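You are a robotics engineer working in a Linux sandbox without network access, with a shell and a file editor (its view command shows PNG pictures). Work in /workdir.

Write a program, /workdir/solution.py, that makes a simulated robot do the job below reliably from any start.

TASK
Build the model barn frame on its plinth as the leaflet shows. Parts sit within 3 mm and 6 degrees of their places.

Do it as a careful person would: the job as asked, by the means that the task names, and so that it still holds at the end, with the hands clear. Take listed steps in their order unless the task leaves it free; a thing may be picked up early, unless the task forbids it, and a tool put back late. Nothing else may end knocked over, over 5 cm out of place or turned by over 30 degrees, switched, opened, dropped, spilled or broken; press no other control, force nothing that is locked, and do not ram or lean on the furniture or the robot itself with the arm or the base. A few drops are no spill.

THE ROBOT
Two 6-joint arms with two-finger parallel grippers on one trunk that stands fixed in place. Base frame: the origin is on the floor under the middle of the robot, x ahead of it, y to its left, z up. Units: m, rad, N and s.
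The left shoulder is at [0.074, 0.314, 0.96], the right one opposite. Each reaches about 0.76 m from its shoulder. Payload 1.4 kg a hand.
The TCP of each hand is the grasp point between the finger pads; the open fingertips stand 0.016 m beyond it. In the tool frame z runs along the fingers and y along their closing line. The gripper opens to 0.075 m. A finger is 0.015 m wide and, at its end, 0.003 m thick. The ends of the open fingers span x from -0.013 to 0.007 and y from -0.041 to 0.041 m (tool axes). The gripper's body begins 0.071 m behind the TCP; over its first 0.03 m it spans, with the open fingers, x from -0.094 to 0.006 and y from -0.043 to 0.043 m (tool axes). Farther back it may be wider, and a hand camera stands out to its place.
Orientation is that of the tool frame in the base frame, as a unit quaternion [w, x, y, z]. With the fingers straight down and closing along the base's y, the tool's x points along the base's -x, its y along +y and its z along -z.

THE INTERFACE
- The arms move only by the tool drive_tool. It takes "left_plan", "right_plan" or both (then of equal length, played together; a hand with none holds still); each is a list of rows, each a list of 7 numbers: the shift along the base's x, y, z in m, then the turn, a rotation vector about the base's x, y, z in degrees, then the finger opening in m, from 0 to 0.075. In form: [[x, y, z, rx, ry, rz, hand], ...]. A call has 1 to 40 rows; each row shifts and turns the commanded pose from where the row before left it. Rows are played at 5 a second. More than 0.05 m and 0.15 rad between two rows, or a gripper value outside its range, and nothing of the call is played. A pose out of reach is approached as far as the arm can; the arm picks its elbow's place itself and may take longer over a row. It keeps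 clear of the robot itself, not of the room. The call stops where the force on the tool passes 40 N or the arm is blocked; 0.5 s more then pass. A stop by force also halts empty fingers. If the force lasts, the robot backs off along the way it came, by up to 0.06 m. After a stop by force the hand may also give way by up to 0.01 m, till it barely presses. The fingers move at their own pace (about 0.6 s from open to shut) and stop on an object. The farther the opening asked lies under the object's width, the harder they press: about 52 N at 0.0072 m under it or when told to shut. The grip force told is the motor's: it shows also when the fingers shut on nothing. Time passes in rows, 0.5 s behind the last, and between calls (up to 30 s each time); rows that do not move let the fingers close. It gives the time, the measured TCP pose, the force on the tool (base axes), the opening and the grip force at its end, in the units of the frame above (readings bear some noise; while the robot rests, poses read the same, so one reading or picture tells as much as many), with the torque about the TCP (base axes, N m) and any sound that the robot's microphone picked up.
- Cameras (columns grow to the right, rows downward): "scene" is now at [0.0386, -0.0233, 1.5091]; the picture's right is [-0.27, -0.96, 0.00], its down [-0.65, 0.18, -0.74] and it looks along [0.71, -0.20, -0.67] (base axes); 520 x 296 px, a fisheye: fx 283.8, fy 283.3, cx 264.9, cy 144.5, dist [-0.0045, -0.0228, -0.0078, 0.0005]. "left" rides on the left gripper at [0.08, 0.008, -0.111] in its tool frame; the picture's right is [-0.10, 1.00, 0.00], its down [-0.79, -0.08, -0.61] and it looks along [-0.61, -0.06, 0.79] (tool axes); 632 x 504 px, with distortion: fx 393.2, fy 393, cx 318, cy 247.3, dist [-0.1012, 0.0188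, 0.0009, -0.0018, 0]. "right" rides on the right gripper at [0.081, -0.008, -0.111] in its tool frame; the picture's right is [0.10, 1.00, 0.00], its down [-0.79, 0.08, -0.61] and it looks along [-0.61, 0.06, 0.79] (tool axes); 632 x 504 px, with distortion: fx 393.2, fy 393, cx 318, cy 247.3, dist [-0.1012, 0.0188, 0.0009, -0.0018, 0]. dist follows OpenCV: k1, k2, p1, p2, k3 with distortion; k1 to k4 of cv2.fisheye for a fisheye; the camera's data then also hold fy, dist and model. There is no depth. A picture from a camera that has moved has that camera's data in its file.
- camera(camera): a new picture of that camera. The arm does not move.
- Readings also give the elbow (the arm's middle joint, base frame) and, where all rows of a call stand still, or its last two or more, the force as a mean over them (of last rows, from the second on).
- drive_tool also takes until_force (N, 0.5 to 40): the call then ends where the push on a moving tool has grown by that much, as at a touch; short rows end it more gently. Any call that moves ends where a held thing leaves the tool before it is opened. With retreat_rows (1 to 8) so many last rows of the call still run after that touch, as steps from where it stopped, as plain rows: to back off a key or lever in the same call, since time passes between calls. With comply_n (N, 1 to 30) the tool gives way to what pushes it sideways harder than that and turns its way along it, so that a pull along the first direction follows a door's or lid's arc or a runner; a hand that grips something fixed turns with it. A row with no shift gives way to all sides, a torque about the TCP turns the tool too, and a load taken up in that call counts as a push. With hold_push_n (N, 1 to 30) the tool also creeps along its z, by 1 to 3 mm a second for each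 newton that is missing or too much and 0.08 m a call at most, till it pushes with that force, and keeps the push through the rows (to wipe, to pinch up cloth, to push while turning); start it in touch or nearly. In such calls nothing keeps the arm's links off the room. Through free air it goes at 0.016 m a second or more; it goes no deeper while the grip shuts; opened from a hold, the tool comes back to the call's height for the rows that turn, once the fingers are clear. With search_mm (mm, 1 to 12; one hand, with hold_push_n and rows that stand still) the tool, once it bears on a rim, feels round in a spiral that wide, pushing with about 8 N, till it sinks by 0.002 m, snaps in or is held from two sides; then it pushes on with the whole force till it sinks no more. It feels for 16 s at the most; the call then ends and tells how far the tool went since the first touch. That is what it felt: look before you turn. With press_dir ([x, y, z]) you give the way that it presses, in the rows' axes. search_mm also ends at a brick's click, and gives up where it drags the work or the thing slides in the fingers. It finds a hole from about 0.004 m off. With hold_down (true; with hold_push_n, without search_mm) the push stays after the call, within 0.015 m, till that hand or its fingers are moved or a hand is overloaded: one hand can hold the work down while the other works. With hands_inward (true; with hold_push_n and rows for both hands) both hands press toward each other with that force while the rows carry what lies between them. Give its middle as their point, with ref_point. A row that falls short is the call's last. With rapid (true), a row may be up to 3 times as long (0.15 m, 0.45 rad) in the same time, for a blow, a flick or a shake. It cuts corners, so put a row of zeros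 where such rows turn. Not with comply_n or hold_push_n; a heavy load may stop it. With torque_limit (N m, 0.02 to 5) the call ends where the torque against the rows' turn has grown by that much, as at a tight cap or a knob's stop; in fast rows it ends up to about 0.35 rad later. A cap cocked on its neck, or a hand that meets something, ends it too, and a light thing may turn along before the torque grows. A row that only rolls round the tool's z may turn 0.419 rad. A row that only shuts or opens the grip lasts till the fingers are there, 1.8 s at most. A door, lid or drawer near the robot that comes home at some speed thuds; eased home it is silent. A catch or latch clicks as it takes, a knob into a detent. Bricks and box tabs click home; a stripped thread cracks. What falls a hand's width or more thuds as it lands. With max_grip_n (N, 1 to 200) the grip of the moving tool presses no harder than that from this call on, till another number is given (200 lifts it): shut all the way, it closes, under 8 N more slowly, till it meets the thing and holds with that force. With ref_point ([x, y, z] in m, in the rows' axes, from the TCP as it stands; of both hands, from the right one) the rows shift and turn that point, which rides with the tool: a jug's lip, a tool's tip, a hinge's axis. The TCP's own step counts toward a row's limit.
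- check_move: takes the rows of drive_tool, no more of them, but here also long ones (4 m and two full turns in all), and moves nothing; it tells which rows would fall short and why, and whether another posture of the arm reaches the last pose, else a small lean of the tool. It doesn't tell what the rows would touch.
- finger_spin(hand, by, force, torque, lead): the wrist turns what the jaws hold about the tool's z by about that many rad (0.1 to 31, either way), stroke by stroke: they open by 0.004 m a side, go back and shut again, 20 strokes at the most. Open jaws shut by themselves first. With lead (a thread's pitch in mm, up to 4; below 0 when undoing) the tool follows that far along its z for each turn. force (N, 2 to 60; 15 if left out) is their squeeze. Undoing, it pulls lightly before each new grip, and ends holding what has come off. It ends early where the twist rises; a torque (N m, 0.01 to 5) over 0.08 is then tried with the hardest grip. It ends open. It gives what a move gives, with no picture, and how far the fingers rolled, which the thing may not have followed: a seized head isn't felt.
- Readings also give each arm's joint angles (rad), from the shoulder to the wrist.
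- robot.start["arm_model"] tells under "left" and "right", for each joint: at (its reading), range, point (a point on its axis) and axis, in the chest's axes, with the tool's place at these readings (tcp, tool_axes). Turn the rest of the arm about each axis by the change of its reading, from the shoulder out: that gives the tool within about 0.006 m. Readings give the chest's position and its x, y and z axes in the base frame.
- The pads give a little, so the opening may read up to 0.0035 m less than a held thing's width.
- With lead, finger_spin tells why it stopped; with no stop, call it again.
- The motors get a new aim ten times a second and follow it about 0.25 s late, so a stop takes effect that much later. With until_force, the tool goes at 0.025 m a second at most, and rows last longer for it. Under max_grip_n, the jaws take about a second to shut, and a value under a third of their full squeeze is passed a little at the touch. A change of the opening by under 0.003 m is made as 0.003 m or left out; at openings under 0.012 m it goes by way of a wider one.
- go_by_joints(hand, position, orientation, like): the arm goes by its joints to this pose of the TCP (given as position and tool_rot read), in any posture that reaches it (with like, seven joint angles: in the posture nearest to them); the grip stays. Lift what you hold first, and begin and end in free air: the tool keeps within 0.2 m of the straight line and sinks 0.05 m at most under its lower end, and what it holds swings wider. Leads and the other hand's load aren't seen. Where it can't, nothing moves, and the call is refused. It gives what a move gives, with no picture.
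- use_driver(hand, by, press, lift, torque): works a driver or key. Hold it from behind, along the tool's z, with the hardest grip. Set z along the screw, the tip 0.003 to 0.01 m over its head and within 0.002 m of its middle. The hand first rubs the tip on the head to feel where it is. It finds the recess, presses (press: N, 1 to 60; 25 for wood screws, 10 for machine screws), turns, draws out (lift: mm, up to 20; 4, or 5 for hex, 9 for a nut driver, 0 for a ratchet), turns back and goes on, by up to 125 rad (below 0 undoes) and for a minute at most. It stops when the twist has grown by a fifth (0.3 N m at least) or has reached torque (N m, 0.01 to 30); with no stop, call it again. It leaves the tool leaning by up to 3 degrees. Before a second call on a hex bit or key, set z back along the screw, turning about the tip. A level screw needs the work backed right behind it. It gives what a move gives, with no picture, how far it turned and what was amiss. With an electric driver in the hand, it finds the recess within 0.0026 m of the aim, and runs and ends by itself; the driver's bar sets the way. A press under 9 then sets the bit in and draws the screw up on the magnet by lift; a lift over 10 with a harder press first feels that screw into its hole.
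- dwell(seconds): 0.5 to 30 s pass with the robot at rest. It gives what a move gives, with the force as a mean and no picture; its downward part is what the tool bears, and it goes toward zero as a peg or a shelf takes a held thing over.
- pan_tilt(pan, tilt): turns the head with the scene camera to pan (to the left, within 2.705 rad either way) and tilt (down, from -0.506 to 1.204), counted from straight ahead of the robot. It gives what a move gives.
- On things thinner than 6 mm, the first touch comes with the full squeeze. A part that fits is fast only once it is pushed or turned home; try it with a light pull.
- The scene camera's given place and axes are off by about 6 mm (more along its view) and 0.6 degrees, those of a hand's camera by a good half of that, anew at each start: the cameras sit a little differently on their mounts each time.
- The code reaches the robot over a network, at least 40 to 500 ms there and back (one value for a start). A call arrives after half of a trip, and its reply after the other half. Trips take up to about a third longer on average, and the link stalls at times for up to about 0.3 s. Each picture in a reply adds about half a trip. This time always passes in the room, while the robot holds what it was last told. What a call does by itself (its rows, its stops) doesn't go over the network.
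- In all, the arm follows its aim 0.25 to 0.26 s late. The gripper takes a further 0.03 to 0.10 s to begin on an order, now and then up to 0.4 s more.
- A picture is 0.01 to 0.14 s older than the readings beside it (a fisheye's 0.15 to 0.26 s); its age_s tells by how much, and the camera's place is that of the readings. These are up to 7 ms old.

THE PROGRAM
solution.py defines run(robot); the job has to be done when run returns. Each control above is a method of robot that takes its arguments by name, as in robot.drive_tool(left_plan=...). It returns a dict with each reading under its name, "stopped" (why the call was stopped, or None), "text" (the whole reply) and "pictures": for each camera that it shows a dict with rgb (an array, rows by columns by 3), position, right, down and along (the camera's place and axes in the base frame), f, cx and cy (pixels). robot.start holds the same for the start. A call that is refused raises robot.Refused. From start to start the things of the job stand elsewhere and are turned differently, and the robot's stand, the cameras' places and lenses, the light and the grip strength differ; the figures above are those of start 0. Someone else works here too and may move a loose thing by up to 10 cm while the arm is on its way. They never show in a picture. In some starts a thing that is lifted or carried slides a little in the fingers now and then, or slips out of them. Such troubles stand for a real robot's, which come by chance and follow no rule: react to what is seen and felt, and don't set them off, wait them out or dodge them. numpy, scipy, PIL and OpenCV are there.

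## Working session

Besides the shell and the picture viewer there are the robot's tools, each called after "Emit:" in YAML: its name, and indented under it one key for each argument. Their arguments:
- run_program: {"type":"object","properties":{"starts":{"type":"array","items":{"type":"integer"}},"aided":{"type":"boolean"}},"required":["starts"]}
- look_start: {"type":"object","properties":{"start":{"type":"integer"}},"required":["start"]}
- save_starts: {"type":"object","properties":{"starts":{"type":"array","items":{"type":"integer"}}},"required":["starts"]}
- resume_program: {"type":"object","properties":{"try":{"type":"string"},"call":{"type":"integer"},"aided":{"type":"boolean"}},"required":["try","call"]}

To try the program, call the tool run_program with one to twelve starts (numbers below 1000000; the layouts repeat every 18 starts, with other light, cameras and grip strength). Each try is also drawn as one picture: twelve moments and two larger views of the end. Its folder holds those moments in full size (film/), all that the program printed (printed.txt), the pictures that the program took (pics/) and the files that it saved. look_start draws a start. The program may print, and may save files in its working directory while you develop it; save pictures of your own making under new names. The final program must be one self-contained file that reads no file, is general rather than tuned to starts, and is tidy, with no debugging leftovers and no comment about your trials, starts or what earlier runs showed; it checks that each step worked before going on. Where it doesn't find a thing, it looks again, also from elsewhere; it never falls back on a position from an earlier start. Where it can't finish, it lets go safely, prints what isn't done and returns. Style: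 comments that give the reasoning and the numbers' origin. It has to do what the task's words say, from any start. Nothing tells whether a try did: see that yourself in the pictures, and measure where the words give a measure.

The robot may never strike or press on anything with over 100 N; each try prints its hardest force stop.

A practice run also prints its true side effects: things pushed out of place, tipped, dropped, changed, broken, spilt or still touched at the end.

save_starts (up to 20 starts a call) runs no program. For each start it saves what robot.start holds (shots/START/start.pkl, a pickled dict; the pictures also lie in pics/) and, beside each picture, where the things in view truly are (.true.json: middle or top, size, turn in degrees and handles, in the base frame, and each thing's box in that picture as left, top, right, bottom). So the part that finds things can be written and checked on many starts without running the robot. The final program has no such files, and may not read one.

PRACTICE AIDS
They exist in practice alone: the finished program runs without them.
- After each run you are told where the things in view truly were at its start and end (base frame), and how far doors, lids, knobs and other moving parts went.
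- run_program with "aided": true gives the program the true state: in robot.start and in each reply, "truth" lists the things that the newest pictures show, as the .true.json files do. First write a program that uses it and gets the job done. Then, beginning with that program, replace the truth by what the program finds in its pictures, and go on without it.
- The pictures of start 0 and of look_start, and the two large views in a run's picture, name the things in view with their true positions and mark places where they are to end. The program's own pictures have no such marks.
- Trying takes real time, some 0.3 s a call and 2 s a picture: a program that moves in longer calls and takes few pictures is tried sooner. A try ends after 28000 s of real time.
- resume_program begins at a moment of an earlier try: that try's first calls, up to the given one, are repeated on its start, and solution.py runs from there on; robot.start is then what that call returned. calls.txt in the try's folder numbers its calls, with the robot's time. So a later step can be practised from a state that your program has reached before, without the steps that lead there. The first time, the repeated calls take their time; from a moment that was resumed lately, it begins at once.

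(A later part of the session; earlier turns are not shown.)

```bash
cd /workdir/prog; cat j_job.py
```

```text
# ---------------------------------------------------------------------------------------------------- the job

Seat = collections.namedtuple("Seat", "kind step place")
# One pick and put: the part's twin to take, the body to leave it on and its pose there, and the fingers' opening for
# taking and for leaving it.
Leg = collections.namedtuple("Leg", "cost part arm grip twin base place taking leaving")

# The leaflet's steps, as poses on the plinth (x, y, z in mm, quarter turns). The heights add up from the sockets' floor.
SEATS = [Seat(kind, step, shift(x * MM, y * MM, z * MM) @ turn(Z, quarter * np.pi / 2))
         for step, (kind, spots, z, quarter) in enumerate([
             ("post", SOCKETS, 14, 0), ("plate", [(0, -48), (0, 48)], 110, 0), ("truss", [(-96, 0), (0, 0), (96, 0)], 120, 1),
             ("purlin", [(0, -38), (0, 38)], 154, 0), ("ridge", [(0, 0)], 180, 0), ("lantern", [(0, 0)], 193, 0)])
         for x, y in spots]
# How far a part sinks from its first possible touch to its seat (mm).
DEPTH = {"post": 16, "plate": 19, "truss": 9, "purlin": 9, "ridge": 9, "lantern": 9}
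# Pegs, sockets and slots centre the other parts, but nothing locates these two lengthwise. Of the 3 mm allowed, 1 is
# kept for the pictures' error, and the ridge leaves another 0.6 for the play of the lantern that it carries.
SLIDING = {"purlin": 2 * MM, "ridge": 1.4 * MM}
LEG_COST = 10
SLAB = Shape([(block(240, 140, 0, 14), STONE)], spacing=8 * MM)


class Job(Scene):
    def __init__(self, robot):
        super().__init__(robot)
        self.tries, self.layings = collections.Counter(), collections.Counter()
        # The base of a leg that ends in the other hand.
        self.air = Body(self.world, "air", None, np.eye(4), spread(0, 0))

    # ---- planning

    def efforts(self, kind, poses, grips=None):
        """The efforts of holding a part at each pose: an array by pose, arm, grip and twin."""
        grips = grips or GRIPS[kind]
        tools = np.asarray(poses)[:, None, None] @ twins(kind) @ np.array([grip.T for grip in grips])[:, None]
        return np.stack([self.effort(arm, tools) for arm in self.arms], 1) + [[grip.cost] for grip in grips]

    def room(self, arm, part, grip, T):
        """The widest useful opening with which the hand gets down round the part at T, or 0 if there is none."""
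        obstacles = self.obstacles(part) + [(part.shape, T)]
        for opening in grip.width + np.array([16, 11, 7]) * MM:
            if all(clearance(arm.solids(raised(T @ grip.T, z), opening), obstacles, 1.5 * MM) >= 1.5 * MM
                   for z in (0, 0.015, 0.03)):
                return opening
        return 0

    def stops(self, part):
        """Poses in which the part may be set down: on the table or the tray, where it is flat for 15 mm round."""
        relief = Relief(self.table, [body for body in self.things + self.scenery[1:] if body is not part])
        poses = []
        for axis, angle in RESTS[part.kind] * (1200 // len(RESTS[part.kind])):
            rest = turn(axis, angle * DEG)
            outline = carry(rest, part.shape.outline)
            low, high = outline.min(0), outline.max(0)
            T = shift(*RNG.uniform((0.2, -0.5), (0.65, 0.5))) @ turn(Z, RNG.uniform(0, 2 * np.pi))
            ground = carry(T, box(*(np.arange(low[k] - 0.015, high[k] + 0.017, 0.004) for k in (X, Y)), (0,)))
            heights = relief.heights[tuple(relief.cells(ground).T)]
            if np.ptp(heights) < 1 * MM and heights[0] < 0.01 and self.inset(carry(self.table.pose(), ground)).min() > 0.02:
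                poses.append(self.table.pose() @ shift(z=heights[0] - low[Z]) @ T @ rest)
        return poses

    def plan(self, part, base, goals, stops=()):
        """The first leg of the cheapest chain of grips that takes the part to one of the goals on the base, if need be by
        way of stops, where it is set down and taken anew. None if there is no such chain."""
        poses, grips, turns, openings = [part.pose(), *stops, *goals], grips_for(part), twins(part.kind), {}
        if part.parent in self.arms:
            grips = grips + [Grip(inv(part.T), part.parent.width, 0)]
        table = self.efforts(part.kind, poses, grips).reshape(len(poses), -1, len(turns))
        if part.parent in self.arms:
            present = 0, (self.arms.index(part.parent) + 1) * len(grips) - 1, 0
            table[0], table[present], openings[present] = np.inf, 0, 0
        while True:
            # Costs to go, for ever more legs. Room for the hand is costly to check, so only the best chain's is.
            best, togo = table.min(2), [np.r_[np.full(len(stops) + 1, np.inf), np.zeros(len(goals))]]
            for _ in range(3):
                togo.append(LEG_COST + (best + (best + togo[-1][:, None]).min(0)).min(1))
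            del togo[np.argmin([costs[0] for costs in togo]) + 1:]
            if togo[-1][0] == np.inf:
                return None
            chain, here = [], 0
            for rest in togo[-2::-1]:
                there, hold = np.unravel_index((best[here] + best + rest[:, None]).argmin(), best.shape)
                chain += [(k, hold, table[k, hold].argmin()) for k in (here, there)]
                here = there
            unchecked = [link for link in chain if link not in openings]
            for k, hold, twin in unchecked:
                arm, grip = self.arms[hold // len(grips)], grips[hold % len(grips)]
                opening = openings[k, hold, twin] = self.room(arm, part, grip, poses[k] @ turns[twin])
                table[k, hold, twin] += 0.3 * (16 - (opening - grip.width) / MM) if opening else np.inf
            if not unchecked:
                (_, hold, take), (k, _, leave) = chain[:2]
                base = base if len(chain) == 2 else self.table
                return Leg(togo[-1][0], part, self.arms[hold // len(grips)], grips[hold % len(grips)], turns[take],
                           base, inv(base.pose()) @ poses[k] @ turns[leave], openings[chain[0]], openings[chain[1]])

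    def meeting_poses(self, beam, count):
        """Poses between the arms in which a rolled beam is half a quarter turn nearer to upright."""
        return np.array([shift(*RNG.uniform((0.25, -0.25, 0.85), (0.55, 0.25, 1.1))) @ turn(Z, RNG.uniform(0, 2 * np.pi))
                         @ turn(X, RNG.choice([-1, 1]) * (roll_of(beam) - 0.5) * np.pi / 2) for _ in range(count)])

    def meeting(self, giver):
        """Where the giver is to hold out its beam, and the leg by which the other hand takes it from there."""
        beam, taker = giver.held, self.partner(giver)
        poses, grips, turns = self.meeting_poses(beam, 3000), BEAM_GRIPS[beam.kind][roll_of(beam) - 1], twins(beam.kind)
        # Should the beam fall, it had better be low and well inside the table's rim.
        giving = self.effort(giver, poses @ inv(beam.T)) + 10 * poses[:, Z, 3] + 5 * (self.inset(poses[:, :3, 3]) < 0.1)
        poses, giving = poses[giving < np.inf], giving[giving < np.inf]
        seats = [self.plinth.pose() @ seat.place for seat in self.open_seats() if seat.kind == beam.kind]
        efforts = self.efforts(beam.kind, [*poses, *seats], grips)[:, self.arms.index(taker)]
        costs = efforts[:len(poses)] + giving[:, None, None] + efforts[len(poses):].min((0, 2), initial=14)[:, None]
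        # The fingers keep 55 mm apart along the beam, and the hands 15 mm from one another and from all else.
        apart = np.array([(turns @ grip.T)[:, X, 3] for grip in grips]) - inv(beam.T)[X, 3]
        costs[:, np.abs(apart) < 0.055] = np.inf
        for k, index, turned in cheapest(costs)[:400]:
            grip, opening = grips[index], grips[index].width + 20 * MM
            offer, T = poses[k] @ inv(beam.T), poses[k] @ turns[turned] @ grip.T
            hands = [giver.solids(offer, giver.width + 20 * MM), taker.solids(T, opening)]
            if clearance(*hands, 0.015) >= 0.015 <= clearance(sum(hands, [(beam.shape, poses[k])]), self.obstacles(beam), 0.015):
                return offer, Leg(costs[k, index, turned], beam, taker, grip, turns[turned], None, None, opening, opening)
        raise Setback(f"the hands cannot meet at the {beam.kind}")

    # ---- the plinth

    def plinth_cost(self, poses):
        """How hard the parts are to place with the plinth at each of the poses; 14 stands for a regrip."""
        total = 0
        for kind, _, place in self.open_seats():
            taking = self.efforts(kind, [part.pose() for part in self.parts if part.kind == kind]).min(3)
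            placing = self.efforts(kind, poses @ place).min(3)
            direct = np.minimum((taking + placing[:, None]).min((2, 3)), 14).mean(1)
            total = total + (direct + np.minimum(placing.min((1, 2)), 30) / 2) * (0.3 if kind == "post" else 1)
        return total

    def drag_plan(self):
        """The arms reach the roof only on a plinth that stands near, between the boards. Returns the leg that drags
        it there, or None if it stands well enough."""
        plinth, here = self.plinth, self.plinth.pose()
        others = [(body.shape, body.pose()) for body in self.things + self.scenery[1:] if not body.within(plinth)]
        boards = [(body.shape, body.pose()) for body in (self.rack, self.tray)]
        middle = (self.rack.middle() + self.tray.middle())[Y] / 2
        poses = [shift(x, middle + y, here[Z, 3]) @ turn(Z, heading(here) + a * DEG) for x in np.arange(0.32, 0.53, 0.015)
                 for y in np.arange(-0.09, 0.091, 0.015) for a in np.arange(-90, 90, 7.5)]
        poses = [T for T in poses if self.inset(carry(T, SLAB.outline)).min() > 0.008
                 and clearance([(SLAB, T)], boards, 0.015) >= 0.015]
        steps = np.array([offset(here, T) for T in [here] + poses])
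        cost = self.plinth_cost(np.array([here] + poses)) + 10 * norm(steps[:, :3], axis=1) + 2 * abs(steps[:, 5])
        cost[1:] += 5
        # On its way it keeps 5 mm from everything, or at least does not come closer than it is.
        gaps = [clearance([(SLAB, here)], [other], 6 * MM) - 1 * MM for other in others]
        for k in np.argsort(cost)[:(cost < cost[0]).sum()]:
            way = [nudged(here, steps[k] * f) for f in np.linspace(0, 1, 10)]
            if all(gap < -1 * MM or clearance([(SLAB, T) for T in way], [other], gap) >= gap for other, gap in zip(others, gaps)):
                holds = self.efforts("plinth", way[::3]).max(0)
                for side, index, turned in cheapest(holds):
                    arm, grip, twin = self.arms[side], GRIPS["plinth"][index], twins("plinth")[turned]
                    opening = min(self.room(arm, plinth, grip, T @ twin) for T in way[::3])
                    if opening:
                        return Leg(cost[k], plinth, arm, grip, twin, self.table, inv(self.table.pose()) @ way[-1], opening, opening)
        return None

    def drag(self, leg):
        """The plinth weighs about as much as a hand may lift, so it slides, gripped by a middle socket."""
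        arm, plinth = leg.arm, self.plinth
        self.reach(leg)
        self.close(leg, 60)
        held = inv(arm.pose()) @ plinth.pose()
        try:
            arm.haul(self.table.pose() @ leg.place @ inv(held))
        finally:
            T = inv(self.table.pose()) @ arm.pose() @ held
            plinth.attach(self.table, shift(*T[:2, 3]) @ turn(Z, heading(T)), spread((4, 4, 0), (0, 0, 2)))
        arm.grip(leg.leaving)
        arm.line(self.above(arm, arm.pose(), 0.05))
        self.watch(arm, plinth)

    # ---- handling

    def above(self, arm, T, wanted):
        """T, raised by as much of the wanted height as the arm reaches."""
        for z in np.linspace(wanted, 0, 8):
            if arm.solve(raised(T, z))[1] > 0.04:
                break
        return raised(T, z)

    def reach(self, leg):
        """Bring the open fingers round the part: first 6 mm over its top, until the picture shows them in line."""
        arm, part = leg.arm, leg.part
        planned = part.pose() @ leg.twin @ leg.grip.T
        self.attempt = arm, planned

        def tool():
            T = part.pose() @ leg.twin @ leg.grip.T
            if norm(offset(planned, T) * [1, 1, 1, 0.1, 0.1, 0.1]) > 0.025:
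                raise Setback(f"the {part.kind} lies otherwise than it seemed")
            return T

        top = carry(part.pose(), part.shape.outline)[:, Z].max()
        rise = np.clip(top + 6 * MM - carry(planned, [0, 0, 0.018])[Z], 0.012, 0.06)
        arm.opening = leg.taking
        self.travel(arm, self.above(arm, planned, rise + 0.04))
        self.watch(arm, part)
        for attempt in range(3):
            for _ in range(3):
                arm.creep(self.above(arm, tool(), rise))
                self.watch(arm, part)
                if norm(offset(arm.pose(), self.above(arm, tool(), rise))[:2]) < 2 * MM:
                    break
            arm.line(tool())
            self.watch(arm, part)
            miss = offset(arm.pose(), tool())
            if max(norm(miss[:2]) - 1 * MM, abs(miss[Z])) < (2.6 + 0.7 * attempt) * MM:
                return
            arm.line(self.above(arm, tool(), rise))
        raise Setback(f"the fingers did not get round the {part.kind}")

    def close(self, leg, force):
        leg.arm.grip(0, force)
        if abs(leg.arm.width - leg.grip.width) > 4 * MM:
            leg.part.misses = 2
            raise Setback(f"the grip missed the {leg.part.kind}")

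    def pick(self, leg):
        arm, part, giver = leg.arm, leg.part, self.partner(leg.arm)
        self.reach(leg)
        self.close(leg, 40)
        # The fingers centre the part and square it to their faces.
        ideal = inv(leg.grip.T)
        step = offset(ideal, inv(arm.pose()) @ part.pose() @ leg.twin)
        part.attach(arm, nudged(ideal, step * [1, 0, 1, 0, 1, 0]), spread((0.7, 0.2, 0.7), (1, 0.7, 0.7)), PINCH)
        arm.held = part
        if giver.held:
            giver.held = None
            giver.grip(giver.width + 20 * MM)
            giver.line(self.above(giver, giver.pose(), 0.05))
        else:
            arm.line(self.above(arm, arm.pose(), 0.035))
        self.watch(arm, part)

    def hand_over(self, giver):
        """One hand cannot right a beam that has rolled over, for it would have to lie flat on the table. So the other
        takes it in the air, a quarter turn further round, while each leans by 45 degrees."""
        offer, leg = self.meeting(giver)
        self.attempt = giver, offer
        self.travel(giver, offer)
        self.watch(giver, leg.part)
        self.pick(leg)

    def pressed_pose(self, arm, base):
        """The held part's pose on the base while the hand presses it down. A few newtons make the frame lean by up to
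        5 mm and the arm's gears change sides; all that springs back, so nothing else is kept of this picture."""
        before = self.world.save()
        self.roof.loosen(spread((3, 3, 0.3), (0, 0, 0.7)))
        for post in self.parts:
            post.loosen(spread(0, (1.5, 1.5, 0)) * (post.parent is self.plinth))
        arm.loosen(np.r_[np.full(6, 0.3 * DEG), np.zeros(18)])
        arm.held.loosen(spread((0.5, 0.1, 0.5), (1, 1, 0.5)), PINCH)
        self.look(arm)
        T = inv(base.pose()) @ arm.held.pose()
        self.world.restore(before)
        return T

    def put(self, leg):
        """Set the held part down on the base: hover until the picture shows it in line, lower it, and let go only
        when the picture shows it home."""
        arm, part, base, place = leg.arm, leg.part, leg.base, leg.place
        seating, corners = base is not self.table, box(*zip(part.shape.low, part.shape.high))
        feet = corners[np.argsort(carry(place, corners)[:, Z])[:4]]
        hover, bias = ((DEPTH[part.kind] + 6) if seating else 15) * MM, np.zeros(3)
        lengthwise, watched = place[:3, X] * (seating and part.kind in SLIDING), (part, self.plinth) * seating
        self.attempt = arm, base.pose() @ place @ inv(part.T)

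        def tool(z, aside=0):
            return base.pose() @ shift(*(bias + aside)[:2], z) @ place @ inv(part.T)

        def error(T):
            return carry(T, feet) - carry(place, feet)

        def lower():
            # The soft arm presses with about 1 N for each mm of extra aim, and its height scatters by 2 mm.
            # The picture tells a held part's height to 2 mm, while a part that is caught stands high by its whole depth.
            aside = 0
            for depth, slack in ((4, 1.5), (7, min(0.35 * DEPTH[part.kind], 4.5))):
                arm.line(tool(-depth * MM, aside), 0.01, free=False)
                T = self.pressed_pose(arm, base)
                if max(error(T)[:, Z].mean(), error(T)[:, Z].max() - 1.5 * MM) < slack * MM:
                    return T, True
                aside = -error(T).mean(0)
            return T, False

        self.travel(arm, self.above(arm, tool(hover), 0.03))
        self.watch(arm, *watched)
        for attempt in range(5):
            for _ in range(4 if seating else 1):
                arm.creep(tool(hover))
                self.watch(arm, *watched)
                if norm((error(inv(base.pose()) @ part.pose()) - bias)[:, :2], axis=1).max() < 1.1 * MM:
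                    break
            T, home = lower()
            along = error(T).mean(0) @ lengthwise
            if not seating or (home and abs(along) < (1 + 0.2 * attempt) * MM):
                break
            bias -= 0.5 * home * along * lengthwise
            arm.line(tool(hover))
        else:
            raise Setback(f"the {part.kind} does not go home")

        # Let go, it settles into its seat, and keeps only the offsets that the seat leaves free.
        step = np.r_[along * lengthwise, 0, 0, 0] if seating else offset(place, T) * [1, 1, 0, 0, 0, 1]
        arm.grip(leg.leaving)
        arm.held = None
        self.layings[part] += seating
        part.attach(base, nudged(place, step), spread((0.7, 0.7, 0.5), 0.7) * (1 if seating else 2))
        arm.line(self.above(arm, arm.pose(), 0.055))
        self.watch(arm, part)
        if lengthwise.any():
            self.gauge([arm.camera.pose()[:3, 3]])

    def gauge(self, seen):
        """Look at the roof twice, and on until the ends of all its beams have been seen: the hand that lays a beam
        sees it end-on, and may have shifted the others."""
        beams = [part for part in self.parts if part.kind in SLIDING and part.parent is self.roof and not part.lost]
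        while len(seen) < (5 if beams else 2):
            self.inspect(self.plinth.middle() + [0, 0, 0.14], seen)
            beams = [beam for beam in beams if beam.fit.ends < 6 or beam.fit.share < FAIR_SHARE]

    def recover(self, setback):
        """Note a part that has gone, open a hand that holds none, and get clear upward."""
        print("Setback:", setback)
        attempt, self.attempt = self.attempt, None
        self.failures += [attempt] * bool(attempt)
        for arm in self.arms:
            part = arm.held
            if part and arm.width < 4 * MM:
                part.attach(self.table, shift(*carry(inv(self.table.pose()), part.middle())[:2]), spread(0, 0))
                arm.held, part.lost = None, True
            with contextlib.suppress(Setback):
                if not arm.held and arm.opening == 0:
                    arm.grip(arm.width + 14 * MM)
                if attempt and attempt[0] is arm:
                    arm.line(self.above(arm, arm.pose(), 0.04))

    # ---- the order of work

    def occupant(self, seat, strict):
        """The part that sits in a seat: strictly, well within the task's 3 mm and 6 degrees, or else within twice that.
        The limit for a sliding beam widens each time it is laid, so that this comes to an end."""
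        for part in self.parts:
            if part.kind == seat.kind and not part.lost and part.parent not in self.arms:
                for T in self.plinth.pose() @ seat.place @ twins(part.kind):
                    apart = (part.middle() - carry(T, part.shape.middle)) @ T[:3, :3]
                    share = max(norm(apart) / (3 * MM), norm(offset(T, part.pose())[3:]) / (6 * DEG))
                    along = abs(apart[X]) - 0.3 * MM * (self.layings[part] - 1)
                    if share < 0.9 and along < SLIDING.get(part.kind, 1) or share < 2 and not strict:
                        return part
        return None

    def occupants(self):
        """Seat by seat. A part that bears well seated parts cannot be far off, whatever the pictures make of it."""
        found, top = [], 0
        for seat in SEATS[::-1]:
            found.insert(0, self.occupant(seat, seat.step >= top))
            top = max(top, seat.step * bool(found[0]))
        return found

    def open_seats(self):
        return [seat for seat, part in zip(SEATS, self.occupants()) if not part]

    def confirm(self):
        """Make sure of all that pictures have missed: the boards first, since what stands on them goes with them.
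        Deep in the frame's shadow pictures may miss a part that is proved by what it bears."""
        for body in sorted(self.things, key=lambda body: body in self.parts):
            steps = {part: seat.step for seat, part in zip(SEATS, self.occupants()) if part}
            proved = any(step > steps.get(body, np.inf) and not part.misses for part, step in steps.items())
            if (body.lost or body.misses >= 2) and not proved and body.parent not in self.arms:
                self.verify(body)

    def next_leg(self):
        """The leg to go next, or None when all seats are filled."""
        placed, seats = self.occupants(), self.open_seats()
        self.seated = [part for part in placed if part and part.kind not in SLIDING]
        if not seats:
            return None
        loose = [part for part in self.parts if part not in placed]
        kind = seats[0].kind
        # Far seats first, so that the camera need not look past what is built.
        near = shoulder(1 if kind in ("post", "truss") else -1)
        base, places = self.plinth if kind == "post" else self.roof, [seat.place for seat in seats if seat.kind == kind]
        if kind == "lantern":
            base, places = placed[-2], [inv(SEATS[-2].place) @ SEATS[-1].place]
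        goals = sorted((base.pose() @ place for place in places), key=lambda T: -norm((T[:3, 3] - near)[:2]))

        # What is in a hand comes first, then what lies astray on the plinth, from the top down.
        def astray(part):
            return (np.abs(carry(inv(self.plinth.pose()) @ part.pose(), part.shape.outline))[:, :2] < SLAB.high[:2]).all(1).any()

        urgent = [arm.held for arm in self.arms if arm.held] or sorted(filter(astray, loose), key=lambda p: -p.middle()[Z])[:1]
        choice = [part for part in urgent or loose if part.kind == kind and not (urgent and part.misses)]
        for stopping in (False, True):
            for targets in [goals] if urgent else [[goal] for goal in goals]:
                legs = [self.plan(part, self.air, self.meeting_poses(part, 300)) if roll_of(part) else
                        self.plan(part, base, targets, self.stops(part) if stopping or self.tries[part] > 1 else ())
                        for part in choice]
                legs = [leg for leg in legs if leg]
                if legs:
                    return min(legs, key=lambda leg: leg.cost + 20 * norm((leg.part.middle() - shoulder(leg.arm.side))[:2]))
        return self.way_out((urgent or choice)[0], loose, bool(urgent))

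    def way_out(self, part, loose, urgent):
        """For a part that cannot be brought to a seat. If a hand gets at it, it is set aside where that is urgent, and
        else the plinth is moved nearer. If none does, its neighbours are cleared away. Failing all that, it may have
        settled since it was seen, and is searched for afresh."""
        leg, held = self.plan(part, self.table, self.stops(part)), part.parent in self.arms
        if leg and not urgent:
            leg = self.drag_plan()
        elif not held:
            gaps = {other: clearance([(part.shape, part.pose())], [(other.shape, other.pose())], 0.06) for other in loose}
            for other in sorted(loose, key=gaps.get):
                if not leg and other is not part and gaps[other] < 0.06:
                    leg = self.plan(other, self.table, [T for T in self.stops(other) if norm(T[:3, 3] - part.middle()) > 0.2])
        if not leg:
            part.lost = not held
            raise Setback(f"no hand can bring the {part.kind} to its place")
        return leg

    def advance(self):
        """Do the next thing that is needed. Returns whether there was any."""
        self.attempt = None
        if not any(arm.held for arm in self.arms):
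            self.confirm()
        leg = self.drag_plan() if self.tries[self.plinth] < 3 and set(self.tries) <= {self.plinth} else None
        leg = leg or self.next_leg()
        if leg:
            self.tries[leg.part] += 1
            if leg.part is self.plinth:
                self.drag(leg)
            else:
                if not leg.arm.held:
                    self.pick(leg)
                if leg.base is self.air:
                    self.hand_over(leg.arm)
                else:
                    self.put(leg)
        return bool(leg)

    def orient(self):
        """The head sees the whole table at a tilt of 1.05 rad; if that picture misleads, others are tried."""
        for tilt in (1.05, 0.95, 1.15):
            try:
                self.survey(tilt)
                return self.confirm()
            except Setback as setback:
                self.recover(setback)
        raise Setback("the parts cannot all be found")

    def build(self):
        self.orient()
        setbacks, checked = 0, False
        # 15 legs would do; the limits only end a job that gets nowhere.
        while setbacks < 20 and sum(self.tries.values()) < 60:
            try:
                if self.advance():
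                    checked = False
                elif checked:
                    return
                else:
                    self.gauge([])
                    checked = True
            except Setback as setback:
                setbacks += 1
                self.recover(setback)
        raise Setback("too much has gone wrong")

    def withdraw(self):
        """Set down what a hand still holds, and take the hands away."""
        for arm in sorted(self.arms, key=lambda arm: arm.parked):
            for _ in range(3):
                try:
                    leg = arm.held and self.plan(arm.held, self.table, self.stops(arm.held))
                    if leg:
                        self.put(leg)
                    self.park(arm)
                    break
                except Setback as setback:
                    self.recover(setback)


def run(robot):
    job = Job(robot)
    try:
        job.build()
        print("The frame is built.")
    except (Setback, robot.Refused) as reason:
        missing = collections.Counter(seat.kind for seat in (job.open_seats() if job.parts else SEATS))
        print(f"Not finished: {reason}. Not in place:", ", ".join(f"{count} x {kind}" for kind, count in missing.items()))
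    job.withdraw()
```

```bash
cd /workdir/prog; cat g_scene.py; cat z_dev.py; cat ../z11.py ../z8.py ../mk.sh
```

```text
# -------------------------------------------------------------------------------------------------- the scene

TABLE_HEIGHT = 0.74
# Where a thing is modelled rightly, 60 to 90 % of its edge points are found in a picture, and under half only in the
# deepest shadow. Fewer than 60 points tell too little.
FAIR_SHARE, POOR_SHARE, ENOUGH_POINTS = 0.5, 0.35, 60
# Turns that change only a detail of a part: the way the lantern's saddle runs, or the side of a beam's notch.
LOOKALIKE = {"lantern": turn(Z, np.pi / 2),
             **{kind: shift(z=SHAPES[kind].high[Z]) @ turn(X, np.pi) for kind in ("purlin", "ridge")}}


class Scene:
    """What is known of the things on the table, and the looking that keeps it true."""

    def __init__(self, robot):
        self.robot, self.world = robot, World()
        self.arms = [Arm(self.world, robot, name) for name in ("left", "right")]
        self.table = Body(self.world, "table", None, shift(z=TABLE_HEIGHT), spread(0, 0),
                          table_shape([(x, y) for x in (200, 2000) for y in (-800, 800)]))
        self.head = Body(self.world, "camera", None, np.eye(4), spread(0, 0))
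        # Things are matched to the pictures, the scenery only hides them, and the bounds only have to be avoided.
        # Seated parts are held by pegs or sockets, and cannot shift a little.
        self.things, self.parts, self.seated, self.scenery = [], [], [], [self.table]
        self.bounds = [Body(self.world, "stand", None, np.eye(4), spread(0, 0))]
        # The arm and tool pose being tried, and those that have led to setbacks.
        self.attempt, self.failures = None, []

    # ---- moving

    def obstacles(self, but=None):
        return [(body.shape, body.pose()) for body in self.scenery + self.things + self.bounds if body is not but]

    def inset(self, points):
        """How far points lie inside the table's rim."""
        sides = self.table.shape.planes[0][np.abs(self.table.shape.planes[0][:, 2]) < 0.5]
        return -(carry(inv(self.table.pose()), points) @ sides[:, :3].T + sides[:, 3]).max(-1)

    def partner(self, arm):
        return self.arms[arm is self.arms[0]]

    def drive(self, arm, posture):
        other = self.partner(arm)
        obstacles = self.obstacles(arm.held) + other.solids(other.pose(), other.width, other.load())
        arm.move(route(arm, posture, obstacles, arm.load()), 0.1)

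    def park(self, arm):
        if not arm.parked:
            self.drive(arm, PARKED[arm.side])
            arm.parked = True

    def travel(self, arm, T):
        """Only one arm at a time works over the table, unless the other is holding a part out to it."""
        if arm.held or not self.partner(arm).held:
            self.park(self.partner(arm))
        arm.parked = False
        self.drive(arm, arm.joints(T))

    def effort(self, arm, tools):
        """How awkward tool poses are, with the 35 mm above them that the approach needs. It is infinite out of reach,
        and where the hand leans so far that its camera would meet the table. What has failed before counts more."""
        q, margin = arm.solve(tools)
        margin = np.minimum(margin, arm.solve(shift(z=0.035) @ tools)[1] + 0.03)
        lean = np.arccos(np.clip(-tools[..., 2, 2], -1, 1))
        fine = (margin > 0.07) & (lean < 62 * DEG) & ((tools @ arm.camera.T)[..., 2, 3] > TABLE_HEIGHT + 0.04)
        # With the elbow bent by less than 0.6 rad, the tool's scatter grows from 2 mm to 6.
        stretch = (0.6 / np.maximum(q[..., 2] - ELBOW_BEND, 0.3)) ** 4
        effort = np.where(fine, 0.1 / np.maximum(margin, 0.07) + stretch + (lean / (35 * DEG)) ** 2, np.inf)
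        for culprit, T in self.failures:
            if culprit is arm:
                effort = effort + 6 * (norm((tools - T) * [1, 1, 1, 15], axis=(-2, -1)) < 0.4)
        return effort

    # ---- seeing

    def in_view(self):
        """The things whose edges are matched, and those that only hide them."""
        hands = [body for arm in self.arms for body in (arm, *arm.fingers)]
        return [body for body in self.things if not body.lost], self.scenery + hands

    def clues(self, view):
        return Clues(view, self.table, sum(self.in_view(), []))

    def overview(self):
        for arm in self.arms:
            self.park(arm)
        return View(self.robot.camera(camera="scene")["pictures"]["scene"], self.head)

    def look(self, arm):
        """Take a picture with a hand and fit the scene to it. What fits badly gets the chance to have moved."""
        view = View(self.robot.camera(camera=arm.name)["pictures"][arm.name], arm.camera)
        things, others = self.in_view()
        bodies, others = things + arm.fingers, [body for body in others if body not in arm.fingers]
        before = self.world.save()
        fits = self.world.observe(view, bodies, others)
        plain = self.world.save()
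        poor = [body for body in things
                if fits[body].count >= ENOUGH_POINTS and fits[body].share < FAIR_SHARE and body not in self.seated]
        movers = [body for body in poor if not any(body.parent.within(other) for other in poor)]
        while movers:
            self.world.restore(before)
            for body in movers:
                self.unsettle(body, fits[body])
            refits = self.world.observe(view, bodies, others)
            moved = [body for body in movers if refits[body].share > max(FAIR_SHARE, fits[body].share + 0.12)]
            if moved == movers:
                fits = refits
                break
            self.world.restore(plain)
            movers = moved
        for body in things:
            body.fit = fits[body]
            if fits[body].count >= ENOUGH_POINTS:
                body.misses = body.misses + 1 if fits[body].share < POOR_SHARE else body.misses * (fits[body].share < 0.45)
                if body.kind in LOOKALIKE and not body.misses and body.votes < 40:
                    self.check_detail(body, view)
        return view

    def watch(self, arm, *bodies):
        """Look, and insist that the bodies are where they are thought to be."""
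        for _ in range(2):
            self.look(arm)
            missed = [body.kind for body in bodies if body.misses]
            if not missed:
                return
        raise Setback(f"the {missed[0]} is not where it was")

    def unsettle(self, body, fit):
        """A held part slides down the fingers' faces and turns between them, a beam whose sides still fit can only
        have slid lengthwise, and a board moves only along the table."""
        if body.parent in self.arms:
            up = body.parent.pose()[Z, :3]
            body.loosen(spread((0.7, 0.3, 3), (1.5, 7, 1.5)) * min(1 + body.misses, 3), PINCH @ turn(Y, np.arctan2(up[X], up[Z])))
        elif fit.sides >= FAIR_SHARE:
            body.loosen(spread((12, 0.3, 0.3), 0.1), body.T)
        else:
            body.loosen(spread((5, 5, 3), (3, 3, 4)) if body in self.parts else spread((10, 10, 0), (0, 0, 4)))

    def check_detail(self, part, view):
        """The edges round the part's middle vote between its pose and the one that looks alike. A good picture gives
        about ten votes."""
        others = [body for body in sum(self.in_view(), []) if body is not part]
        alike = part.T @ LOOKALIKE[part.kind]
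        for part.T, sign in ((alike, -1), (part.T, 1)):
            edges = Edges(view, [part], others)
            part.votes += sign * (edges.measure(0.8)[1] - 0.4) @ (np.abs(edges.local[:, X]) < 16 * MM)
        if part.votes < 0:
            part.T, part.votes = alike, -part.votes

    def inspect(self, point, seen, arms=None):
        """Look at a point from the easiest direction that is not yet among those seen: from 0.27 m, or from farther
        if things are in the way."""
        # The fingers hide the picture's middle, so the point is put 22 degrees off their line.
        sight, options = np.array([-np.sin(22 * DEG), 0, np.cos(22 * DEG)]), []
        turns = np.array([shift(*point) @ turn(Z, swing * DEG) @ turn(Y, -pitch * DEG) @ FINGERS_DOWN
                          for swing in range(-120, 121, 20) for pitch in range(-10, 51, 10)])
        for arm, extra in itertools.product(arms or self.arms, (0, 0.05, 0.1)):
            tools = turns @ shift(*-(arm.camera.T[:3, 3] + (0.27 + extra) * sight))
            alike = sum(np.exp(-(norm((tools @ arm.camera.T)[:, :3, 3] - eye, axis=1) / 0.12) ** 2) for eye in seen)
            costs = self.effort(arm, tools) + 5 * alike + 0.5 * arm.parked + 100 * extra
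            options += [(cost, arm, T) for cost, T in zip(costs, tools) if cost < np.inf]
        for _, arm, T in sorted(options, key=lambda option: option[0]):
            if clearance(arm.solids(T, WIDE_OPEN), self.obstacles(), 0.03) >= 0.03:
                arm.opening, self.attempt = WIDE_OPEN, (arm, T)
                self.travel(arm, T)
                seen.append(arm.camera.pose()[:3, 3])
                return self.look(arm)
        raise Setback("no hand can look there")

    # ---- finding

    def family(self, body):
        return [body] + [other for other in self.things if other is not body and other.within(body)]

    def guess(self, body, clues, near, radius, upright=False):
        """Put the body where the clues point. Returns the best few poses on the table."""
        below = [other for other in self.things + self.scenery[1:]
                 if body in self.parts and not other.lost and not other.within(body)]
        poses = find(self.family(body), clues, Relief(self.table, below), carry(inv(self.table.pose()), near), radius,
                     upright or body not in self.parts, len(clues) > 1 and body in self.parts)
        body.attach(self.table, poses[0], spread((3, 3, 0), (0, 0, 1.5)))
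        return poses

    def survey(self, tilt):
        """Find everything in the head's picture, the large things first, and then let the hands make sure of it."""
        self.robot.pan_tilt(pan=0.0, tilt=tilt)
        view = self.overview()
        self.things, self.parts, self.scenery = [], [], [self.table]
        self.head.attach(None, view.told_pose, spread(0, 0))
        self.table.attach(None, shift(z=TABLE_HEIGHT), spread(0, 0))
        corners = mat_corners(view, TABLE_HEIGHT)
        back, centre = corners[:, 0] > corners[:, 0].mean(), np.r_[corners.mean(0) * MM, TABLE_HEIGHT]
        depth = unit(corners[back].mean(0) - corners[~back].mean(0))
        self.bounds[1:] = [Body(self.world, "walls", self.table, np.eye(4), spread(0, 0), walls_shape(corners))]

        def discover(kind, near, radius, load=()):
            body = Body(self.world, kind, self.table, np.eye(4), spread(0, 0))
            self.parts += [body] * (kind in RESTS)
            clues = self.clues(view)
            self.things += [body] + [Body(self.world, name, body, T, spread((0.8, 0.8, 0.1), (0.1, 0.1, 0.6)))
                                     for name, T in load]
            self.guess(body, [clues], near, radius, upright=True)
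            return body

        # Beyond 0.78 m no hand reaches the table, and the things that lie there would only mislead.
        self.table.shape = table_shape(corners + np.outer(back * (780 - corners[:, 0]), depth))
        # The leaflet faces the robot from behind the work, and its outline is the plainest in the picture.
        leaflet = Body(self.world, "leaflet", self.table, np.eye(4), spread(0, 0))
        self.adopt(leaflet, view, [shift(x, centre[Y]) for x in np.arange(0.45, 0.85, 0.03)], (8, 16))
        if not self.adopt(leaflet, view, [leaflet.T], (1, 4)):
            raise Setback("the leaflet cannot be found")
        self.scenery.append(leaflet)
        self.bounds.append(Body(self.world, "leaflet", leaflet, np.eye(4), spread(0, 0), leaflet_shape(margin=10)))
        # The tray is square: only its plates tell which way round it lies.
        self.tray = discover("tray", centre, 1, [("plate", shift(0, y * MM, 17 * MM)) for y in (67, 111)])
        self.things = [self.tray]
        self.plinth = discover("plinth", centre, 1)
        # The posts have play in their sockets, so all that they carry shifts together.
        self.roof = Body(self.world, "roof", self.plinth, np.eye(4), spread((0.4, 0.4, 0), (0, 0, 0.1)))
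        self.rack = discover("rack", centre, 1, [("post", shift(x * MM, y * MM, 8 * MM)) for x, y in HOLDERS]
                             + [("truss", shift(x * MM, 0, 8 * MM) @ turn(Z, np.pi / 2)) for x in RAILS])
        self.parts = self.family(self.rack)[1:]
        beams = [discover(kind, self.tray.middle(), 0.12) for kind in ("purlin", "purlin", "ridge", "plate", "plate")]
        self.world.observe(view, *self.in_view())

        # The head's own error (6 mm and 0.6 degrees) shifts the whole table, and distorts it a little. The beams look
        # too much alike to be matched one by one, so they and their tray form a group that is shifted as a whole.
        self.head.loosen(spread(7, 0.6))
        self.table.loosen(spread((12, 12, 2), (0, 0, 1)), shift(*centre))
        group = Body(self.world, "group", self.table, self.tray.T, spread(0, 0))
        self.tray.attach(group, np.eye(4), spread(0, 0))
        for body in (group, self.tray, self.plinth, self.rack):
            body.loosen(spread((4, 4, 0), (0, 0, 1)))
        for beam in beams:
            beam.attach(group, inv(group.T) @ beam.T, spread((3, 3, 2), 1.5))
            beam.misses, beam.votes = 2, 5
        # The grey lantern on the grey tray is too faint for the head, so it is left to be searched for.
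        lantern = Body(self.world, "lantern", group, shift(y=-0.09), spread(0, 0))
        lantern.lost = True
        self.things.append(lantern)
        self.parts.append(lantern)
        for arm in self.arms:
            board = min((self.rack, self.tray), key=lambda body: norm(body.middle() - shoulder(arm.side)))
            self.inspect(board.middle(), [], [arm])
        self.inspect(self.plinth.middle(), [])

    def verify(self, body):
        """Look right at a thing that pictures have missed, and search for it if it is not there."""
        seen, body.misses = [], 0
        for _ in range(0 if body.lost else 2):
            self.inspect(body.middle(), seen)
            if not body.misses:
                return
        self.search(body)

    def search(self, body):
        """Look with the head and a hand, guess from all pictures so far, look at the guess from a new side, and so
        on, until the edges in two pictures in a row agree with the guess."""
        near, seen, family = body.middle(), [], self.family(body)
        for member in family:
            member.lost = True
        view = self.overview()
        self.world.observe(view, *self.in_view())
        clues = [self.clues(view)]
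        if body not in self.parts:
            self.guess(body, clues, near, 0.1)
        for attempt in range(7):
            view = self.inspect(body.middle(), seen)
            if not body.lost and not body.misses:
                return
            for member in family:
                member.lost = True
            clues.append(self.clues(view))
            if self.adopt(body, view, self.guess(body, clues, near, 0.1 + 0.04 * attempt)):
                for member in family:
                    member.lost, member.misses = False, 1
        for member in family:
            member.lost = True
        # The job needs no better place of a board than the last guess; what lay on it is searched for by itself.
        if body in (self.tray, self.rack):
            self.things.remove(body)
            self.scenery.append(body)
            body.lost = False
        raise Setback(f"the {body.kind} cannot be found")

    def adopt(self, body, view, poses, scales=(1,)):
        """Keep that one of the poses which, once fitted, matches the view's edges best. Tells whether it is any good."""
        family = self.family(body)
        others = [other for other in sum(self.in_view(), []) if other not in family]
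        sigma = spread(2.5, np.clip(0.2 / body.shape.radius, 2, 6)) * ([1] * 6 if body in self.parts else [1, 1, 0, 0, 0, 1])
        before, trials = self.world.save(), []
        for T, scale in itertools.product(poses, scales):
            body.attach(body.parent, T, np.minimum(sigma * scale, 0.25), shift(*carry(T, body.shape.middle)))
            fit = self.world.observe(view, family, others)[body]
            trials.append((fit.count * (fit.share - POOR_SHARE), fit, self.world.save()))
            self.world.restore(before)
        _, fit, fitted = max(trials, key=lambda trial: trial[0])
        good = fit.count >= ENOUGH_POINTS and fit.share > 0.45
        if good:
            self.world.restore(fitted)
            body.votes = 0
        return good
# ---- DEV
import pickle,sys,time,traceback,os,io
np.set_printoptions(suppress=True,linewidth=220,precision=1)
SNAPS=[]; REC=[]; JOB=[]
class Recorder:
    def __init__(s,robot): s.r=robot; s.start=robot.start; s.Refused=robot.Refused; s.log=[]; s.truth=robot.start.get('truth'); s.npic=0; REC[:]=[s]
    def __getattr__(s,name):
        def call(**kw):
            r=getattr(s.r,name)(**kw)
            e={k:v for k,v in r.items() if k!='pictures'}
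            e['pictures']={c:{k:v for k,v in p.items() if k!='rgb'} for c,p in r.get('pictures',{}).items()}
            s.log.append((name,kw,e))
            if name=='camera': s.truth=r.get('truth'); s.npic+=1
            if 'leant' in r['text']: print('!LEANT',len(s.log),[l[:70] for l in r['text'].split('\n') if 'leant' in l])
            if 'sound' in r['text'] or 'hear' in r['text']: print('!SOUND',len(s.log),[l[:60] for l in r['text'].split('\n') if 'sound' in l or 'hear' in l])
            return {k:v for k,v in r.items() if k!='truth'}
        return call
def rep(res): return ' '.join('%s:%d/%.2f'%(b.kind[:4],n,s) for b,(n,s,*_) in res.items() if n>40)
LAST={}
_obs=World.observe
def observe(self,view,bodies,scenery):
    res=_obs(self,view,bodies,scenery); LAST.update(res=res,bodies=bodies,scenery=scenery); return res
World.observe=observe
def snap(view,fits):
    r=REC[0]; c=list(r.log[-1][2]['pictures'])[0]
    SNAPS.append(dict(n=len(r.log),cam=c,eye=view.camera.pose(),things=[(b.kind,b.pose(),b.parent.kind if b.parent else None,tuple(fits.get(b,(0,0)))) for b in [*LAST['bodies'],*LAST['scenery']]]))
_look=Scene.look
def look(self,arm):
    f=sys._getframe(1); T=arm.pose(); Th=arm.held and arm.held.T
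    tag='P' if f.f_code.co_name=='pressed_pose' else ' '
    while f.f_code.co_name in('watch','lower','pressed_pose'): f=f.f_back
    view=_look(self,arm); L=f.f_locals; out='%3d %s %-5s d%s'%(len(self.robot.log),arm.name[0]+tag,f.f_code.co_name[:5],offset(T,arm.pose())[:3]*1e3)
    res={b:(b.fit.count,b.fit.share) for b in LAST['bodies']}
    snap(view,res); part=L.get('part')
    if part is not None:
        if arm.held and 'place' in L:
            g=L['base'].pose()@L['place']; e=offset(g,part.pose()); out+=' err%s%s'%(e[:3]*1e3,e[3:]/DEG)
        elif 'place' in L:
            e=offset(L['place'],inv(L['base'].pose())@part.pose()); out+=' SET%s%s'%(e[:3]*1e3,e[3:]/DEG)
        elif not arm.held and 'leg' in L:
            e=offset(part.pose()@L['leg'].twin@L['leg'].grip.T,arm.pose()); out+=' err%s%s'%(e[:3]*1e3,e[3:]/DEG)
        if tag=='P': out+=' roof%s'%(self.roof.T[:3,3]*1e3)
        if Th is not None and arm.held: e=offset(Th,arm.held.T); out+=' slip%s%s'%(e[:3]*1e3,e[3:]/DEG)
        out+=' %s:%d/%.2f'%(part.kind,*res.get(part,(0,0)))
    if f.f_code.co_name=='inspect':
        for b in self.parts:
            if b.parent.kind in('roof','ridge') and b.kind in SLIDING: out+=' %s@%.1f(%d)'%(b.kind,(inv(self.plinth.pose())@b.pose())[0,3]*1e3,b.fit.ends)
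    out+=''.join(' v%s%.0f'%(b.kind[0],b.votes) for b in self.parts if b.kind in LOOKALIKE and b.votes<40 and b.fit.count>60)
    low={b:v for b,v in res.items() if v[1]<.45}
    print(out,'low',rep(low)); return view
Scene.look=look
def traced(cls,name,say):
    f=getattr(cls,name)
    def g(self,*a,**k):
        t=time.process_time()
        try: r=f(self,*a,**k)
        except Setback as e: print('  x',name,e); raise
        s=say(self,r,*a,**k)
        if s: print(s,'(%.1fs)'%(time.process_time()-t))
        return r
    setattr(cls,name,g)
def pose_text(T): return '%s yaw %.0f up %s'%(T[:3,3]*1e3,heading(T)/DEG,np.round(T[2,:3],1))
def leg_text(leg): return '%s %s cost %.1f pitch %.0f open %.0f/%.0f to %s %s'%(leg.part.kind,leg.arm.name,leg.cost,np.arccos(-leg.grip.T[2,2])/DEG,(leg.taking-leg.grip.width)*1e3,(leg.leaving-leg.grip.width)*1e3,pose_text(leg.base.pose()@leg.place),'STOP'*(leg.base.kind=='table'))
traced(Job,'next_leg',lambda s,r:r and 'LEG '+leg_text(r))
traced(Job,'drag_plan',lambda s,r:'DRAG from '+pose_text(s.plinth.pose())+(' '+leg_text(r) if r else ' none'))
traced(Job,'meeting',lambda s,r,g:'MEET %s %s taker grip x %.0f pitch %.0f cost %.1f'%(g.name,pose_text(r[0]@g.held.T),r[1].grip.T[0,3]*1e3,np.arcsin(r[1].grip.T[0,2])/DEG,r[1].cost))
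traced(Scene,'guess',lambda s,r,b,*a,**k:'guess %s %s'%(b.kind,pose_text(b.pose())))
traced(Scene,'adopt',lambda s,r,b,*a,**k:'adopt %s %s %s'%(b.kind,r,pose_text(b.pose())))
traced(Scene,'verify',lambda s,r,b:'!verified %d %s %s'%(len(s.robot.log),b.kind,pose_text(b.pose())) if s.tries else 'verified %s %s'%(b.kind,pose_text(b.pose())))
_rec=Job.recover
def recover(self,s): print('!at',len(self.robot.log),end=' '); _rec(self,s)
Job.recover=recover
_init=Job.__init__
def init(self,robot): JOB[:]=[self]; _init(self,robot)
Job.__init__=init
# drop test: let go of a carried part on purpose
DROPS=dict(post=[2],plate=[0],truss=[1],lantern=[0]); DROP_AT=(0.05,0.95)
DROP=[]; CARRIES=collections.Counter(); DRNG=[]
_put=Job.put
def put(self,leg):
    if not DRNG: DRNG.append(np.random.default_rng(int(abs(self.robot.start['pictures']['left']['position'][0])*1e7)))
    k=leg.part.kind; DROP[:]=[DRNG[0].uniform(*DROP_AT)] if CARRIES[k] in DROPS.get(k,()) else []; CARRIES[k]+=1
    return _put(self,leg)
Job.put=put
_send=Arm.send
def send(self,aims,rest=2,**o):
    if DROP and self.held and len(aims):
        f=DROP.pop(); _send(self,aims[:int(f*len(aims))+1]); print('!DROP',len(REC[0].log),self.held.kind,'%.2f'%f,self.held.middle()*1e3)
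        self.opening=self.width+0.008; _send(self,[],rest=4); self.opening=0; _send(self,[],rest=6)
    return _send(self,aims,rest,**o)
Arm.send=send
_run=run
def run(robot):
    r=Recorder(robot); t=time.process_time(); out=io.StringIO()
    try:
        with contextlib.redirect_stdout(out): _run(r)
    except Exception as e:
        print('FAIL',repr(e)[:150],[(f.name,f.lineno) for f in traceback.extract_tb(e.__traceback__)])
    finally:
        job=JOB[0]; text=out.getvalue()
        lines=[l.replace('Setback: ','')[:100] for l in text.split('\n') if l[:1]=='!' or l[:4] in('Setb','Look','Not ','The ','MEET')]
        print(*(lines if len(lines)<18 else lines[:15]+['...%d'%len(lines)]+lines[-2:]),sep='\n')
        print('calls',len(r.log),'pics',r.npic,'legs',sum(job.tries.values()),'cpu %.0f'%(time.process_time()-t))
        if not os.environ.get('REPLAY'):
            open('log.txt','w').write(text); pickle.dump((r.start,r.log,SNAPS),open('log.pkl','wb'))
        else: LAST['text']=text
exec(open('rp.py').read())
for f in sys.argv[1:]:
    job=pickle.load(open('tmp/job_%s.pkl'%f,'rb')); print(f,[pose_text(p.pose()) for p in job.parts if p.pose()[2,2]<.9 and p.kind!='lantern'])
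    for _ in range(2):
        try: job.next_leg()
        except Setback as e: pass
# z8.py run stop : replay to a call and save the job's state in tmp/job_RUN_STOP.pkl
exec(open('rp.py').read())
r,stop=sys.argv[1],int(sys.argv[2])
_nl=Job.next_leg
def nl(self):
    if len(self.robot.log)>=stop: raise Done()
    return _nl(self)
Job.next_leg=nl
job=replay(r,None,300); n=len(job.robot.log)
job.robot=None
for a in job.arms: a.robot=None
pickle.dump(job,open('tmp/job_%s_%d.pkl'%(r.split('start')[1],stop),'wb')); print('saved at',n)
#!/bin/bash
cd /workdir; cat prog/[a-y]_*.py > solution.py; [ "$1" = final ] || cat prog/z_dev.py >> solution.py; python3 -m py_compile solution.py
```

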